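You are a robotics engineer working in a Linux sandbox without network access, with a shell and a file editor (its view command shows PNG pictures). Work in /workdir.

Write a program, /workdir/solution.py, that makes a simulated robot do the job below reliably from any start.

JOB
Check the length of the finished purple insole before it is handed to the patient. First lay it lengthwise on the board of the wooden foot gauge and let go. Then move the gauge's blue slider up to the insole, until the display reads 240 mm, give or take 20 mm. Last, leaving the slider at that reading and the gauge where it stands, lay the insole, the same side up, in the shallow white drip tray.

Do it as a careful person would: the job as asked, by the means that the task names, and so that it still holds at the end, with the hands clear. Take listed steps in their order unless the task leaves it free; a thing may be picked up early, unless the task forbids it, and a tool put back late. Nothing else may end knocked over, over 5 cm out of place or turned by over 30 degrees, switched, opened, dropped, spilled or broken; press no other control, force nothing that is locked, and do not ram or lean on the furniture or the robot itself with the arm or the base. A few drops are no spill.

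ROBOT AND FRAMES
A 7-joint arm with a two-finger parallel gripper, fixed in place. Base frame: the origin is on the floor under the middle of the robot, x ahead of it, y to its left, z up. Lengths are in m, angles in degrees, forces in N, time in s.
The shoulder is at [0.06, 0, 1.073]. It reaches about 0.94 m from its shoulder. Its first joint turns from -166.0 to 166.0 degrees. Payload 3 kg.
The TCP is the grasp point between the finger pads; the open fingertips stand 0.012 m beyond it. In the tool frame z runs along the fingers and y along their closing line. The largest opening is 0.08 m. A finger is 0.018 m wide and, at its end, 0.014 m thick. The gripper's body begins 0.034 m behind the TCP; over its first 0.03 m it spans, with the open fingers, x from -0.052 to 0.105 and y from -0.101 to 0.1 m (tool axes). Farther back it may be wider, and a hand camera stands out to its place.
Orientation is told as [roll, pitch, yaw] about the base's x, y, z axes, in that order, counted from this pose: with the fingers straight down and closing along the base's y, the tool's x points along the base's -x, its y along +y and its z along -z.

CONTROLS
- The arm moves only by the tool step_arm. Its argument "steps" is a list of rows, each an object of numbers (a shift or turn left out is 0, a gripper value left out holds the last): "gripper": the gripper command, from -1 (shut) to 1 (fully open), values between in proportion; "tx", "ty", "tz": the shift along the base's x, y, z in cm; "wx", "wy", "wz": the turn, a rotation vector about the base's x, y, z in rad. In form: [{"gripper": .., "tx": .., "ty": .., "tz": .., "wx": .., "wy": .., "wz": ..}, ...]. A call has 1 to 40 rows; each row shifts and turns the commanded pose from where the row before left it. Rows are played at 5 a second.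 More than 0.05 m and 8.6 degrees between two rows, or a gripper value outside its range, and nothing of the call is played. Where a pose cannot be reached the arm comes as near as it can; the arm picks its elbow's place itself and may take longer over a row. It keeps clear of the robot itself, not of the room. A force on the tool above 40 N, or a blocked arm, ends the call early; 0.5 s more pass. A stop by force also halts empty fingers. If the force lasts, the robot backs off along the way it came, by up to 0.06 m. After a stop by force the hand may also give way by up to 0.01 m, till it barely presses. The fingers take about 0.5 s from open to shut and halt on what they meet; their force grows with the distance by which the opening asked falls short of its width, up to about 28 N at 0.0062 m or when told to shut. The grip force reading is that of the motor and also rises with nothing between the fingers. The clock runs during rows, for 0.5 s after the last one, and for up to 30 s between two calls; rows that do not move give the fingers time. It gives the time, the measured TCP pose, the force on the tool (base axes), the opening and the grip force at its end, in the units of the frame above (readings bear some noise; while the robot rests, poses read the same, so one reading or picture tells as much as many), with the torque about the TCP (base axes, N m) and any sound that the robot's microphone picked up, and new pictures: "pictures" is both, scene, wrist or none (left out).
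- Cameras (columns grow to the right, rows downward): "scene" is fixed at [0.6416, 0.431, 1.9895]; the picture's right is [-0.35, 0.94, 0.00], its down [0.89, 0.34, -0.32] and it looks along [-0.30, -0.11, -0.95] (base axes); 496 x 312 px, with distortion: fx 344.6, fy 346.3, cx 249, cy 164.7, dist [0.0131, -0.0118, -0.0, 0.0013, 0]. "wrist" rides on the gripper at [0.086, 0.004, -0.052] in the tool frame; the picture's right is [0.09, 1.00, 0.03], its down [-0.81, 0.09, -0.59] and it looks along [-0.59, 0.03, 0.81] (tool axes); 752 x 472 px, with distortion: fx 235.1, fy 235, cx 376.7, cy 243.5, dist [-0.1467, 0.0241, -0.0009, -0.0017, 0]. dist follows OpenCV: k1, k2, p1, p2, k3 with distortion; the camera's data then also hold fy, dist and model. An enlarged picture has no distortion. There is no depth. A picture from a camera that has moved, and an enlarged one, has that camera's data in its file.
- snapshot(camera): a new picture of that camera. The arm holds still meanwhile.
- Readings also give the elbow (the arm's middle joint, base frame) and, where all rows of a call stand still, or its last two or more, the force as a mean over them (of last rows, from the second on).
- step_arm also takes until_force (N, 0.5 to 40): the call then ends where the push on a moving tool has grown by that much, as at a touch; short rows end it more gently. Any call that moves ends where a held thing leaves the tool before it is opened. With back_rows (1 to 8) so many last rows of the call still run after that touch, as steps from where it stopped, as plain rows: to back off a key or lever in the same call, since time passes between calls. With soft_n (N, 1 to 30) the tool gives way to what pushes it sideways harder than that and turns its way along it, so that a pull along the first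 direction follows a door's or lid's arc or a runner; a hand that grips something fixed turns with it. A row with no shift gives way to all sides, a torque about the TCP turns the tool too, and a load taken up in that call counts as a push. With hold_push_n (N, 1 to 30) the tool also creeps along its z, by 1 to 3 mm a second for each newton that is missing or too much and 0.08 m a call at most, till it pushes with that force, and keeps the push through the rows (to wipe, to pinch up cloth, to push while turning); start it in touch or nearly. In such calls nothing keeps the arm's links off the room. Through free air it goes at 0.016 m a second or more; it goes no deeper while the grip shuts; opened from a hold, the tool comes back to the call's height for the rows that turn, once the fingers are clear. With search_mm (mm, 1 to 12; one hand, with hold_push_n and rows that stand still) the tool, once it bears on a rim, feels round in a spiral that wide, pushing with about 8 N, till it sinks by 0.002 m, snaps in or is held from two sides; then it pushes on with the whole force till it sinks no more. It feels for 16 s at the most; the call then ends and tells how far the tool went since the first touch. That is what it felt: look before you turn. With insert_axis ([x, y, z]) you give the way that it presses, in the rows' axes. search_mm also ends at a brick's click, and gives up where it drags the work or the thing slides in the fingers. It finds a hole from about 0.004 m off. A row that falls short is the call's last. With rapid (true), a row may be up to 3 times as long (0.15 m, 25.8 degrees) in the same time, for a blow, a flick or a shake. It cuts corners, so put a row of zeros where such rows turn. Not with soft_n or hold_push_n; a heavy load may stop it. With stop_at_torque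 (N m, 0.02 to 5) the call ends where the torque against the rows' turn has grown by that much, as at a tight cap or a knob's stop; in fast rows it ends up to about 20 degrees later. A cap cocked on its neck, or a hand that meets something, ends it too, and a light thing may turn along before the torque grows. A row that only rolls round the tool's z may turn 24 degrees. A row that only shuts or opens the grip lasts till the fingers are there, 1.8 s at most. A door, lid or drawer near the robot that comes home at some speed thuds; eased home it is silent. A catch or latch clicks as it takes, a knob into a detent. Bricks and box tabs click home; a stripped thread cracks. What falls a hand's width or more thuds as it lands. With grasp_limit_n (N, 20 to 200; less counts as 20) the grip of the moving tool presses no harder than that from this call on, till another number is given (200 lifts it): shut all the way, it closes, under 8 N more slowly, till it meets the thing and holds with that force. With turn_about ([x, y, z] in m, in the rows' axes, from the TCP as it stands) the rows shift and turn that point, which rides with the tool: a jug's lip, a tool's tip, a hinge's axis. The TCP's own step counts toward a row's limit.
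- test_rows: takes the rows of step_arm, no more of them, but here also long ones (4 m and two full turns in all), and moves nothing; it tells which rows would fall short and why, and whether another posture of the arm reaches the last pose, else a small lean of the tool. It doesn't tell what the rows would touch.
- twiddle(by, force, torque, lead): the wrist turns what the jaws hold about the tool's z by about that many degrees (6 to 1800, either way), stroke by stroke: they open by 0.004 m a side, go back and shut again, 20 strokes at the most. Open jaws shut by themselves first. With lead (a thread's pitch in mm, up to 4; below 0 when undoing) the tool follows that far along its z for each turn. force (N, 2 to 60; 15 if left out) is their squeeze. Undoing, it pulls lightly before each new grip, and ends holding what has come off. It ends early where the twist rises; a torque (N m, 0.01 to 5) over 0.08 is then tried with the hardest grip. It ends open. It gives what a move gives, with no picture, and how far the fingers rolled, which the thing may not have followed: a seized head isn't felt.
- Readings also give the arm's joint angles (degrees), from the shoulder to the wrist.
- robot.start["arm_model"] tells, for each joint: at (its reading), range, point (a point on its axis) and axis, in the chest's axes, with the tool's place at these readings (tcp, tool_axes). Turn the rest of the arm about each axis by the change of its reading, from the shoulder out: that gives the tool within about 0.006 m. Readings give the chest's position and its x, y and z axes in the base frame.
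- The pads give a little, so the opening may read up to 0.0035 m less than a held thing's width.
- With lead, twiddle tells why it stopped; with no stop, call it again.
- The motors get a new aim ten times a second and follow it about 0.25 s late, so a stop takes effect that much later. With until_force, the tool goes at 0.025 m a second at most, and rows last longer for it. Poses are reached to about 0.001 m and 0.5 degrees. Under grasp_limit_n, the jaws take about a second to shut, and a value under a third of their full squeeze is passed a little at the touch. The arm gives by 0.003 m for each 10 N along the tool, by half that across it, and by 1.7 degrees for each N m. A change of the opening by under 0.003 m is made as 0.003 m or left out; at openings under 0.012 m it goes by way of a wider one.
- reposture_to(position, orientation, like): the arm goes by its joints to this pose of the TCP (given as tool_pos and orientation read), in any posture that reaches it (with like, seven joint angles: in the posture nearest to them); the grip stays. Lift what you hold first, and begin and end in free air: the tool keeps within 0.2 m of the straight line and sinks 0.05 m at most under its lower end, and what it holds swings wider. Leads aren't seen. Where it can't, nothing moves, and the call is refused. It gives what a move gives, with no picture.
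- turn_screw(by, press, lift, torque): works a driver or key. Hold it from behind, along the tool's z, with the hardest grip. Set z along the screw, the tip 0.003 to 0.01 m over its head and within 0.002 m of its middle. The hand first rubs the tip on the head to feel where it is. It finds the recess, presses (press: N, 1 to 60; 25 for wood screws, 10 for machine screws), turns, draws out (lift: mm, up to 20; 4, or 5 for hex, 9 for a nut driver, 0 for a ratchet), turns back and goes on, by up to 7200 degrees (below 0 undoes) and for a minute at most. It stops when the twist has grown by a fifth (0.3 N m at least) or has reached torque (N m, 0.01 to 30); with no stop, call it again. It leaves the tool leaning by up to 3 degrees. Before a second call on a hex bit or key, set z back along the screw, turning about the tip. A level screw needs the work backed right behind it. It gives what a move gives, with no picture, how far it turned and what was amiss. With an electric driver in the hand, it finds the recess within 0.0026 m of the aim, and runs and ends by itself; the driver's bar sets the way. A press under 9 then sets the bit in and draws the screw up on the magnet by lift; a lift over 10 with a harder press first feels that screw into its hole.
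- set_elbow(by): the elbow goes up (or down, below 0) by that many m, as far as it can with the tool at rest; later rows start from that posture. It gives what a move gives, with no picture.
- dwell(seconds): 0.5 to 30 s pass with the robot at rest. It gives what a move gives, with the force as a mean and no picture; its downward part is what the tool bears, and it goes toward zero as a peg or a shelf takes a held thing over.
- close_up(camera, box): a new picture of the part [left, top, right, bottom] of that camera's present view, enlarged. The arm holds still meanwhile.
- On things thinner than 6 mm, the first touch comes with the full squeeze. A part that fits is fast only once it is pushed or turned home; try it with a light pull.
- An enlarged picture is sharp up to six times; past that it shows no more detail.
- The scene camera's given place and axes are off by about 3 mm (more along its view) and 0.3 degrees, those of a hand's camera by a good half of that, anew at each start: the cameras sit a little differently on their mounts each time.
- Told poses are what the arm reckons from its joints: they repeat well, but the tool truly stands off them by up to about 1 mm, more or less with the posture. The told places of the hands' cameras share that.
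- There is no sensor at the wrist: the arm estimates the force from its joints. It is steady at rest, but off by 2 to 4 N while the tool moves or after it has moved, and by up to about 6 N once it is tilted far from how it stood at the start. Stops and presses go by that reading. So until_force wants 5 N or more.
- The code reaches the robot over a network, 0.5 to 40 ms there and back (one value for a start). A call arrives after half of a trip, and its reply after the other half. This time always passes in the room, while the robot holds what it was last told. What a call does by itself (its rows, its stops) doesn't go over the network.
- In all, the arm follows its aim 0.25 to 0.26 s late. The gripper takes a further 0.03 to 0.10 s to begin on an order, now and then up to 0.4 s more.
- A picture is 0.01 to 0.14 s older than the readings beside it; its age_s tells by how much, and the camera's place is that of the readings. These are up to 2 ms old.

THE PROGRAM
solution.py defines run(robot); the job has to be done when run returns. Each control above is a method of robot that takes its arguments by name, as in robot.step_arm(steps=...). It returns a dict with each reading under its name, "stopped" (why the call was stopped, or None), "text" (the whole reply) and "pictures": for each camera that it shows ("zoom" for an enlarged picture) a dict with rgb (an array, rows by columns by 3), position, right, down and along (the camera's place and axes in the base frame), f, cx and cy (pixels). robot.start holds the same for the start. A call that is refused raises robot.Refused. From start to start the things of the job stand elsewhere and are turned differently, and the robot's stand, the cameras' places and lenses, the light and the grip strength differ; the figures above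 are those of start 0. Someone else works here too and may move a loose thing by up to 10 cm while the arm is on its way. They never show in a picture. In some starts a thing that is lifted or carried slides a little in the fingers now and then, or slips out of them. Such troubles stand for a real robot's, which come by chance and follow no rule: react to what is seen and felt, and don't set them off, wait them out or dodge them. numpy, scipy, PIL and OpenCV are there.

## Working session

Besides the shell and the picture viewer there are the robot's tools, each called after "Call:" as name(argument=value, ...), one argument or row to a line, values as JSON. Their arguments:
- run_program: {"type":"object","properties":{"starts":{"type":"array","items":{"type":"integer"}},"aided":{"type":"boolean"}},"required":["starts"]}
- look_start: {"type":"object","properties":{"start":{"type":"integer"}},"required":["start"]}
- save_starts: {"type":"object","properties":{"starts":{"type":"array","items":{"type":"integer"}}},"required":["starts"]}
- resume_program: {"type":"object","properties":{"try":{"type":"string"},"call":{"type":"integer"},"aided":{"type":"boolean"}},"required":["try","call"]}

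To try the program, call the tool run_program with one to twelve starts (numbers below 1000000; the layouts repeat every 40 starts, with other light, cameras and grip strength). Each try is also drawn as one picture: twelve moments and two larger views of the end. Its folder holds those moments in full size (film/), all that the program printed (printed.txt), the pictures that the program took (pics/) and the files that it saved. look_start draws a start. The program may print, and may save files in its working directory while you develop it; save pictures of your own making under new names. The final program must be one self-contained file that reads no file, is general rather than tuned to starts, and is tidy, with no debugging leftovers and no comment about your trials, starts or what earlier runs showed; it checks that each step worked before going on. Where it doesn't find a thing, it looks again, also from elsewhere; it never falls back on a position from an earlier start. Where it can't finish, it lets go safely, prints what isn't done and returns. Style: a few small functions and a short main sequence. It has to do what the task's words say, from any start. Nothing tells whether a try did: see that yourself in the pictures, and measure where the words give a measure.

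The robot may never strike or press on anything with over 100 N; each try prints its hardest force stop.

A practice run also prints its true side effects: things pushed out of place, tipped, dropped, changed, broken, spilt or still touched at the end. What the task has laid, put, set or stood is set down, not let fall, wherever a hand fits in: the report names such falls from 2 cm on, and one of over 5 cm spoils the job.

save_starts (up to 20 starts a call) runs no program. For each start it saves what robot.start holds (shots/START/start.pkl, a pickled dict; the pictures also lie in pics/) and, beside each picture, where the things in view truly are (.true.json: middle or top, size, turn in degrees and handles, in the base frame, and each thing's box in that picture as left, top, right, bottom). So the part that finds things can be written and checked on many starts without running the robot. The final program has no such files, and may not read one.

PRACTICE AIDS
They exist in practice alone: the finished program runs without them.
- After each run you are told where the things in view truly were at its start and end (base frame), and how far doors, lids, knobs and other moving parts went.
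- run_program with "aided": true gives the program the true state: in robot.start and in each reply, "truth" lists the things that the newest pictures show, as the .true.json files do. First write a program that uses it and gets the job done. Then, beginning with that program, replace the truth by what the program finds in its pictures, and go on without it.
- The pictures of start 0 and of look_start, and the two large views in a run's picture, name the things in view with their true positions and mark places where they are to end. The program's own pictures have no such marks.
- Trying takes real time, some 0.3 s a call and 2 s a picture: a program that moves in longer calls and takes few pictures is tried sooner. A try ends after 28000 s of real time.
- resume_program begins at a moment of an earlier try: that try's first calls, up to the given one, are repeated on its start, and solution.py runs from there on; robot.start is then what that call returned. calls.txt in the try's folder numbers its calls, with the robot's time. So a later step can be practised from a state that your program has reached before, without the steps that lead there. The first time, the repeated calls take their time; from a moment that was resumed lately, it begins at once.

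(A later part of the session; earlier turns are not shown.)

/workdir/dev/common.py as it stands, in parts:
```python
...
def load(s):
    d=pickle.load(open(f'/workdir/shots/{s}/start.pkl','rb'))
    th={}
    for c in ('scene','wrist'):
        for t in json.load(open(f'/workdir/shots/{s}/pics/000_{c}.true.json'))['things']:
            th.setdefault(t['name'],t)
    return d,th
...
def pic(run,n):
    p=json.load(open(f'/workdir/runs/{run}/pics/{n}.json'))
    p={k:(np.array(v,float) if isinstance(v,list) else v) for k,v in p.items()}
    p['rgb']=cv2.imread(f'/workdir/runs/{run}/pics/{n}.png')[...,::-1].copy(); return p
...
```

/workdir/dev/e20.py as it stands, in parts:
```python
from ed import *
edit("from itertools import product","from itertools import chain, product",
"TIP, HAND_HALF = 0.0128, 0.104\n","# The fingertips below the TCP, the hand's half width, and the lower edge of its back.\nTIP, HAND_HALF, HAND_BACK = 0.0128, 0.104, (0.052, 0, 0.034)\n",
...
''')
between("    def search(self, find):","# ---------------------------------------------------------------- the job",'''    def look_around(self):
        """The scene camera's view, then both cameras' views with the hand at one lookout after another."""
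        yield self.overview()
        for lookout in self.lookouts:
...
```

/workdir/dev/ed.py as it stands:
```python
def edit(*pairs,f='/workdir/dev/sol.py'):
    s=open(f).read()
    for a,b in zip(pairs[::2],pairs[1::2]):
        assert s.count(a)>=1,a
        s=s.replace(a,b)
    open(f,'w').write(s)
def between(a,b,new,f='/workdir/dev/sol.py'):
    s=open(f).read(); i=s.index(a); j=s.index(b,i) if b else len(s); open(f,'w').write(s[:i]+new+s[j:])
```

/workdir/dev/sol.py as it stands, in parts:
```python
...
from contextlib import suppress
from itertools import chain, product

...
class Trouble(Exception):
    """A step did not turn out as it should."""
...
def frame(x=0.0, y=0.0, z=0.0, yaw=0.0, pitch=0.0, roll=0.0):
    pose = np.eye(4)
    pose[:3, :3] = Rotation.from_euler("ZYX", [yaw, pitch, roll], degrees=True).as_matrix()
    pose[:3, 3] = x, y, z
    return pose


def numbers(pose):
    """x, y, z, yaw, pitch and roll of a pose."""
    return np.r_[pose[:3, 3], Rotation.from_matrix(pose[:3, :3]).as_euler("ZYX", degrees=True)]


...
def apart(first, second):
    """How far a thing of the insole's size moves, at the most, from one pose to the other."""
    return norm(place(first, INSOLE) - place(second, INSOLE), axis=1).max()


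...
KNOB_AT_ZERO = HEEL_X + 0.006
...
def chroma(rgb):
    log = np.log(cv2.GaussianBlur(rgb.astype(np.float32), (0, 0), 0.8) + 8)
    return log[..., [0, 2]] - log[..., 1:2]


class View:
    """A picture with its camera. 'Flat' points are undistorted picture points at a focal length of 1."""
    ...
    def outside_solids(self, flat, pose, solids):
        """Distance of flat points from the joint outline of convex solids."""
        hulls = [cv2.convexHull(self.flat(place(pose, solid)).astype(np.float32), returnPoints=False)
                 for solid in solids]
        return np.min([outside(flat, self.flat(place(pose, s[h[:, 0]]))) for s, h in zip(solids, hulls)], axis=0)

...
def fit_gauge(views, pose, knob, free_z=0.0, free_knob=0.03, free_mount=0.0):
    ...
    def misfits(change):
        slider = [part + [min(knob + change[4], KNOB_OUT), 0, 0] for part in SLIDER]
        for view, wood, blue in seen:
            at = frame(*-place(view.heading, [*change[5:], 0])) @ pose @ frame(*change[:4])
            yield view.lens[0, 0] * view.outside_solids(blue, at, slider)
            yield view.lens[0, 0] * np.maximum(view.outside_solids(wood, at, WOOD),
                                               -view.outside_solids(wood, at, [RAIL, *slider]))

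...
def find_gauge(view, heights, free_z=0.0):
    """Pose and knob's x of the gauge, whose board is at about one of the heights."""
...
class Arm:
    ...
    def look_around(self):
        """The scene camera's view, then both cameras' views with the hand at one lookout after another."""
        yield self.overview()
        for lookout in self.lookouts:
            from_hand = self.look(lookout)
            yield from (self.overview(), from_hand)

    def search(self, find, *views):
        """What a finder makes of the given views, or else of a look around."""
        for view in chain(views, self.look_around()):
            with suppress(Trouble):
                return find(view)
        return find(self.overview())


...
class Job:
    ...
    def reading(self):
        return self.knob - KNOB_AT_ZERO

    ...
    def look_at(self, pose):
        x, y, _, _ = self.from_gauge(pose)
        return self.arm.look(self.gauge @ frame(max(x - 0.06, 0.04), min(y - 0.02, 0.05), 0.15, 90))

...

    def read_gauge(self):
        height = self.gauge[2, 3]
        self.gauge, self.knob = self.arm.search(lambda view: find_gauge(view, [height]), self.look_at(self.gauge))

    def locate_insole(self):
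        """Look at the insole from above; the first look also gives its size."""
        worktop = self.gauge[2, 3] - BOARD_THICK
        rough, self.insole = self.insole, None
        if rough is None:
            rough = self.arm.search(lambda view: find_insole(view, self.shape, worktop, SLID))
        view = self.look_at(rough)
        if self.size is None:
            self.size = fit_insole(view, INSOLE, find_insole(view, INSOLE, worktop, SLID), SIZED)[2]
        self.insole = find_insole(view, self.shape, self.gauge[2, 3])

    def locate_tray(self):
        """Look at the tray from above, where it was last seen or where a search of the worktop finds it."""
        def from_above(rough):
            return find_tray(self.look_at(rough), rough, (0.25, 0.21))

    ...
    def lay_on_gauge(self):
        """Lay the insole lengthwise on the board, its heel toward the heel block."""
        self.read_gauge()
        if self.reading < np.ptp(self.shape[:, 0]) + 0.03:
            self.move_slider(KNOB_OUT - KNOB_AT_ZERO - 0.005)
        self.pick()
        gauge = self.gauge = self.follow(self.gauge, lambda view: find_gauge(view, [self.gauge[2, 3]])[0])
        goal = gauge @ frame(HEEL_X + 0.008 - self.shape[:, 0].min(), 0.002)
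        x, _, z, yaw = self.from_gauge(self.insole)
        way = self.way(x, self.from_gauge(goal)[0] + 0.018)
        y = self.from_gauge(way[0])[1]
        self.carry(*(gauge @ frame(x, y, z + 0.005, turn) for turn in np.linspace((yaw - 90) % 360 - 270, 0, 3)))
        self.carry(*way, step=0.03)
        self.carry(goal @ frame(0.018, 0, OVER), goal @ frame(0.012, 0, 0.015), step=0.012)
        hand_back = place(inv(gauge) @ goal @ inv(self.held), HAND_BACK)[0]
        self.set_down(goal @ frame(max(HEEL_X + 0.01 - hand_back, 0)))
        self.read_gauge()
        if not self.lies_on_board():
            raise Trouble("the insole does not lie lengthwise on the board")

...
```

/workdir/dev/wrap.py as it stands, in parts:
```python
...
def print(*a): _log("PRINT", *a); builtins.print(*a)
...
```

View /tmp/m.png

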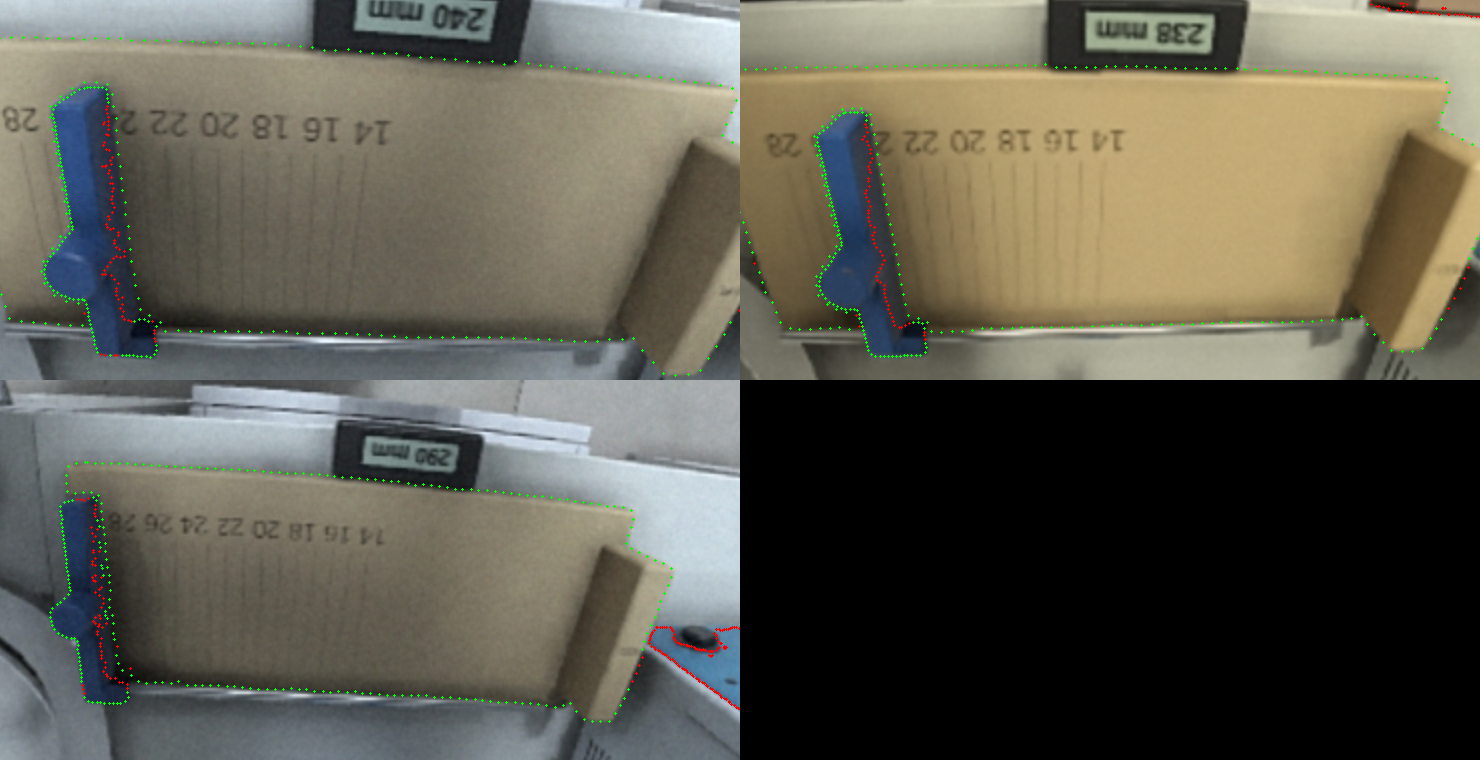

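```bash
cd /workdir/dev && cat > gset.py <<'E'
import sys,glob,os; sys.path.insert(0,'/workdir/dev')
from common import *
import sol; from sol import *
from multiprocessing import Pool
np.set_printoptions(precision=2,suppress=True,linewidth=200)
og=sol.fit_gauge; L=[]
def fg(*a,**k):
    r=og(*a,**k); L.append(r); return r
sol.fit_gauge=fg
def one(R):
    d=pickle.load(open(f'/workdir/runs/{R}/log.pkl','rb')); G=d['gauge']
    fs=[os.path.basename(f)[:-4] for f in sorted(glob.glob(f'/workdir/runs/{R}/pics/*.png'))][2:]
    cast={c:np.median(chroma(pic(R,'000_'+c)['rgb']),axis=(0,1)) for c in('scene','wrist')}; out=[]
    for f,(n,name,tr,pos,ori,stack,_) in zip(fs,d['calls']):
        if stack[-1]!='read_gauge' or 'wrist' not in f: continue
        v=View(pic(R,f),cast['wrist'],frame(*frame(*pos,*ori[::-1])[:3,:3]@d['mount'])); L.clear()
        T={t['name']:t for t in tr}
        try: g,k=find_gauge(v,[G[2,3]])
        except Trouble: out.append((R,f,np.r_[0,0,0,0,0,0])); continue
        bad=[r[0] for r in L if apart(r[1],G)>0.015 or abs(r[2]-k)>0.015]
        e=G[:3,:3].T@(g[:3,3]-T['foot gauge board']['top'])*1000
        out.append((R,f,np.r_[L[-1][0],max(bad,default=0),1000*(k-KNOB_AT_ZERO)-290+1000*T['foot gauge slider']['now'],e[:2],numbers(inv(d['G'])@g)[3]]))
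    return out
if __name__=='__main__':
    cv2.setNumThreads(1)
    Rs={int(os.path.basename(d)[9:]):os.path.basename(d) for d in sorted(glob.glob('/workdir/runs/009_*')+glob.glob('/workdir/runs/01[23]_*')+glob.glob('/workdir/runs/024_*'))}
    O=sum(Pool(2).map(one,Rs.values()),[]); A=np.array([o[2] for o in O])
    print(len(A)); print(np.percentile(A,[0,5,50,95,100],axis=0).T)
    for o in sorted(O,key=lambda o:o[2][0]-o[2][1])[:5]: print(*o)
E
export OMP_NUM_THREADS=1; python gset.py; cp sol.py sol_v024.py; python - <<'E'
from ed import *
edit('''            yield view.lens[0, 0] * view.outside_solids(blue, at, slider)
''','''            # The slider's shaded side may show no colour, so blue that ends short of its outline counts less.
            off_slider = view.lens[0, 0] * view.outside_solids(blue, at, slider)
            yield np.maximum(off_slider, 0.3 * off_slider - 0.7)
''')
E
python gset.py
```

```text
183
[[ 0.58  0.61  0.78  0.86  0.9 ]
 [ 0.    0.    0.    0.42  0.61]
 [-0.57 -0.   -0.    1.21  2.06]
 [-2.25 -1.83 -0.62  0.51  1.48]
 [-1.6  -0.83  0.02  0.68  1.43]
 [-0.6  -0.39 -0.11  0.23  0.51]]
024_start84 135_wrist [ 0.6   0.44  0.96 -0.5   0.48 -0.58]
012_start30 075_wrist [ 0.78  0.61 -0.   -1.73 -0.97 -0.11]
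012_start30 070_wrist [ 0.77  0.6  -0.   -1.72 -1.16 -0.09]
024_start57 142_wrist [ 0.62  0.44  0.47 -0.81  0.53 -0.5 ]
012_start30 131_wrist [ 0.69  0.46  0.37 -1.36 -1.6  -0.1 ]
183
[[ 0.72  0.75  0.87  0.9   0.91]
 [ 0.    0.    0.    0.5   0.61]
 [-0.82 -0.2  -0.    1.55  2.  ]
 [-2.24 -1.88 -0.65  0.4   1.5 ]
 [-1.65 -0.84 -0.02  0.66  1.42]
 [-0.62 -0.41 -0.13  0.21  0.48]]
024_start84 074_wrist [ 0.83  0.58 -0.    0.09  0.46 -0.27]
012_start30 075_wrist [ 0.86  0.61 -0.   -1.89 -0.99 -0.13]
012_start30 070_wrist [ 0.86  0.6  -0.   -1.89 -1.18 -0.1 ]
024_start31 137_wrist [ 0.78  0.5   0.62 -0.6  -0.23 -0.17]
012_start21 077_wrist [ 0.89  0.6  -0.14 -0.04 -0.2   0.02]
```

```bash
cd /workdir/dev && python - <<'E'
from ed import *
between('''    def read_gauge(self):''','''    def locate_insole(''','''    def read_gauge(self):
        """Look at the gauge from above, where it was last seen or where a search finds it."""
        def from_above(rough):
            return find_gauge(self.look_at(rough), heights)

        heights = [self.gauge[2, 3]]
        try:
            self.gauge, self.knob = from_above(self.gauge)
        except Trouble:
            self.gauge, self.knob = self.arm.search(lambda view: from_above(find_gauge(view, heights)[0]))

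    def whole_gauge(self, view):
        """The gauge's pose in a view that shows enough of it to bear out the slider's reading."""
        pose, knob = find_gauge(view, [self.gauge[2, 3]])
        if abs(knob - self.knob) > 0.008:
            raise Trouble("the gauge is partly hidden")
        return pose

''')
edit('''lambda view: find_gauge(view, [self.gauge[2, 3]])[0])''','''self.whole_gauge)''',
'''def search(self, find, *views):
        """What a finder makes of the given views, or else of a look around."""
        for view in chain(views, self.look_around()):''','''def search(self, find):
        """Look around until a finder finds its thing."""
        for view in self.look_around():''',
'import chain, product','import product')
E
cp sol.py ../solution.py; awk 'length>120' sol.py; python -c "import sol"; grep -n "chain\|#" sol.py | grep -v -- "-----"; wc -l sol.py
```

```text
80:# The insole's purple face in mm: x, then y and z of its arch edge, then y and z of its outer edge.
96:# The insole clears the slider from this height or this x on, and is carried along this y.
100:# Steps in brightness outward across the tray's rim and its shadow: place, width and rise.
103:# Hue (degrees) and least saturation of the colours, in log(red / green) and log(blue / green).
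106:# The share of an outline that has to agree with a fitted shape.
108:# How freely a fit may change the insole's x, y, z, yaw, pitch, roll and size.
113:# The fingertips below the TCP, the hand's half width, and the lower edge of its back.
115:# The hand leans back a little on the insole, which lengthens its reach.
206:            # The slider's shaded side may show no colour, so blue that ends short of its outline counts less.
701 sol.py
```

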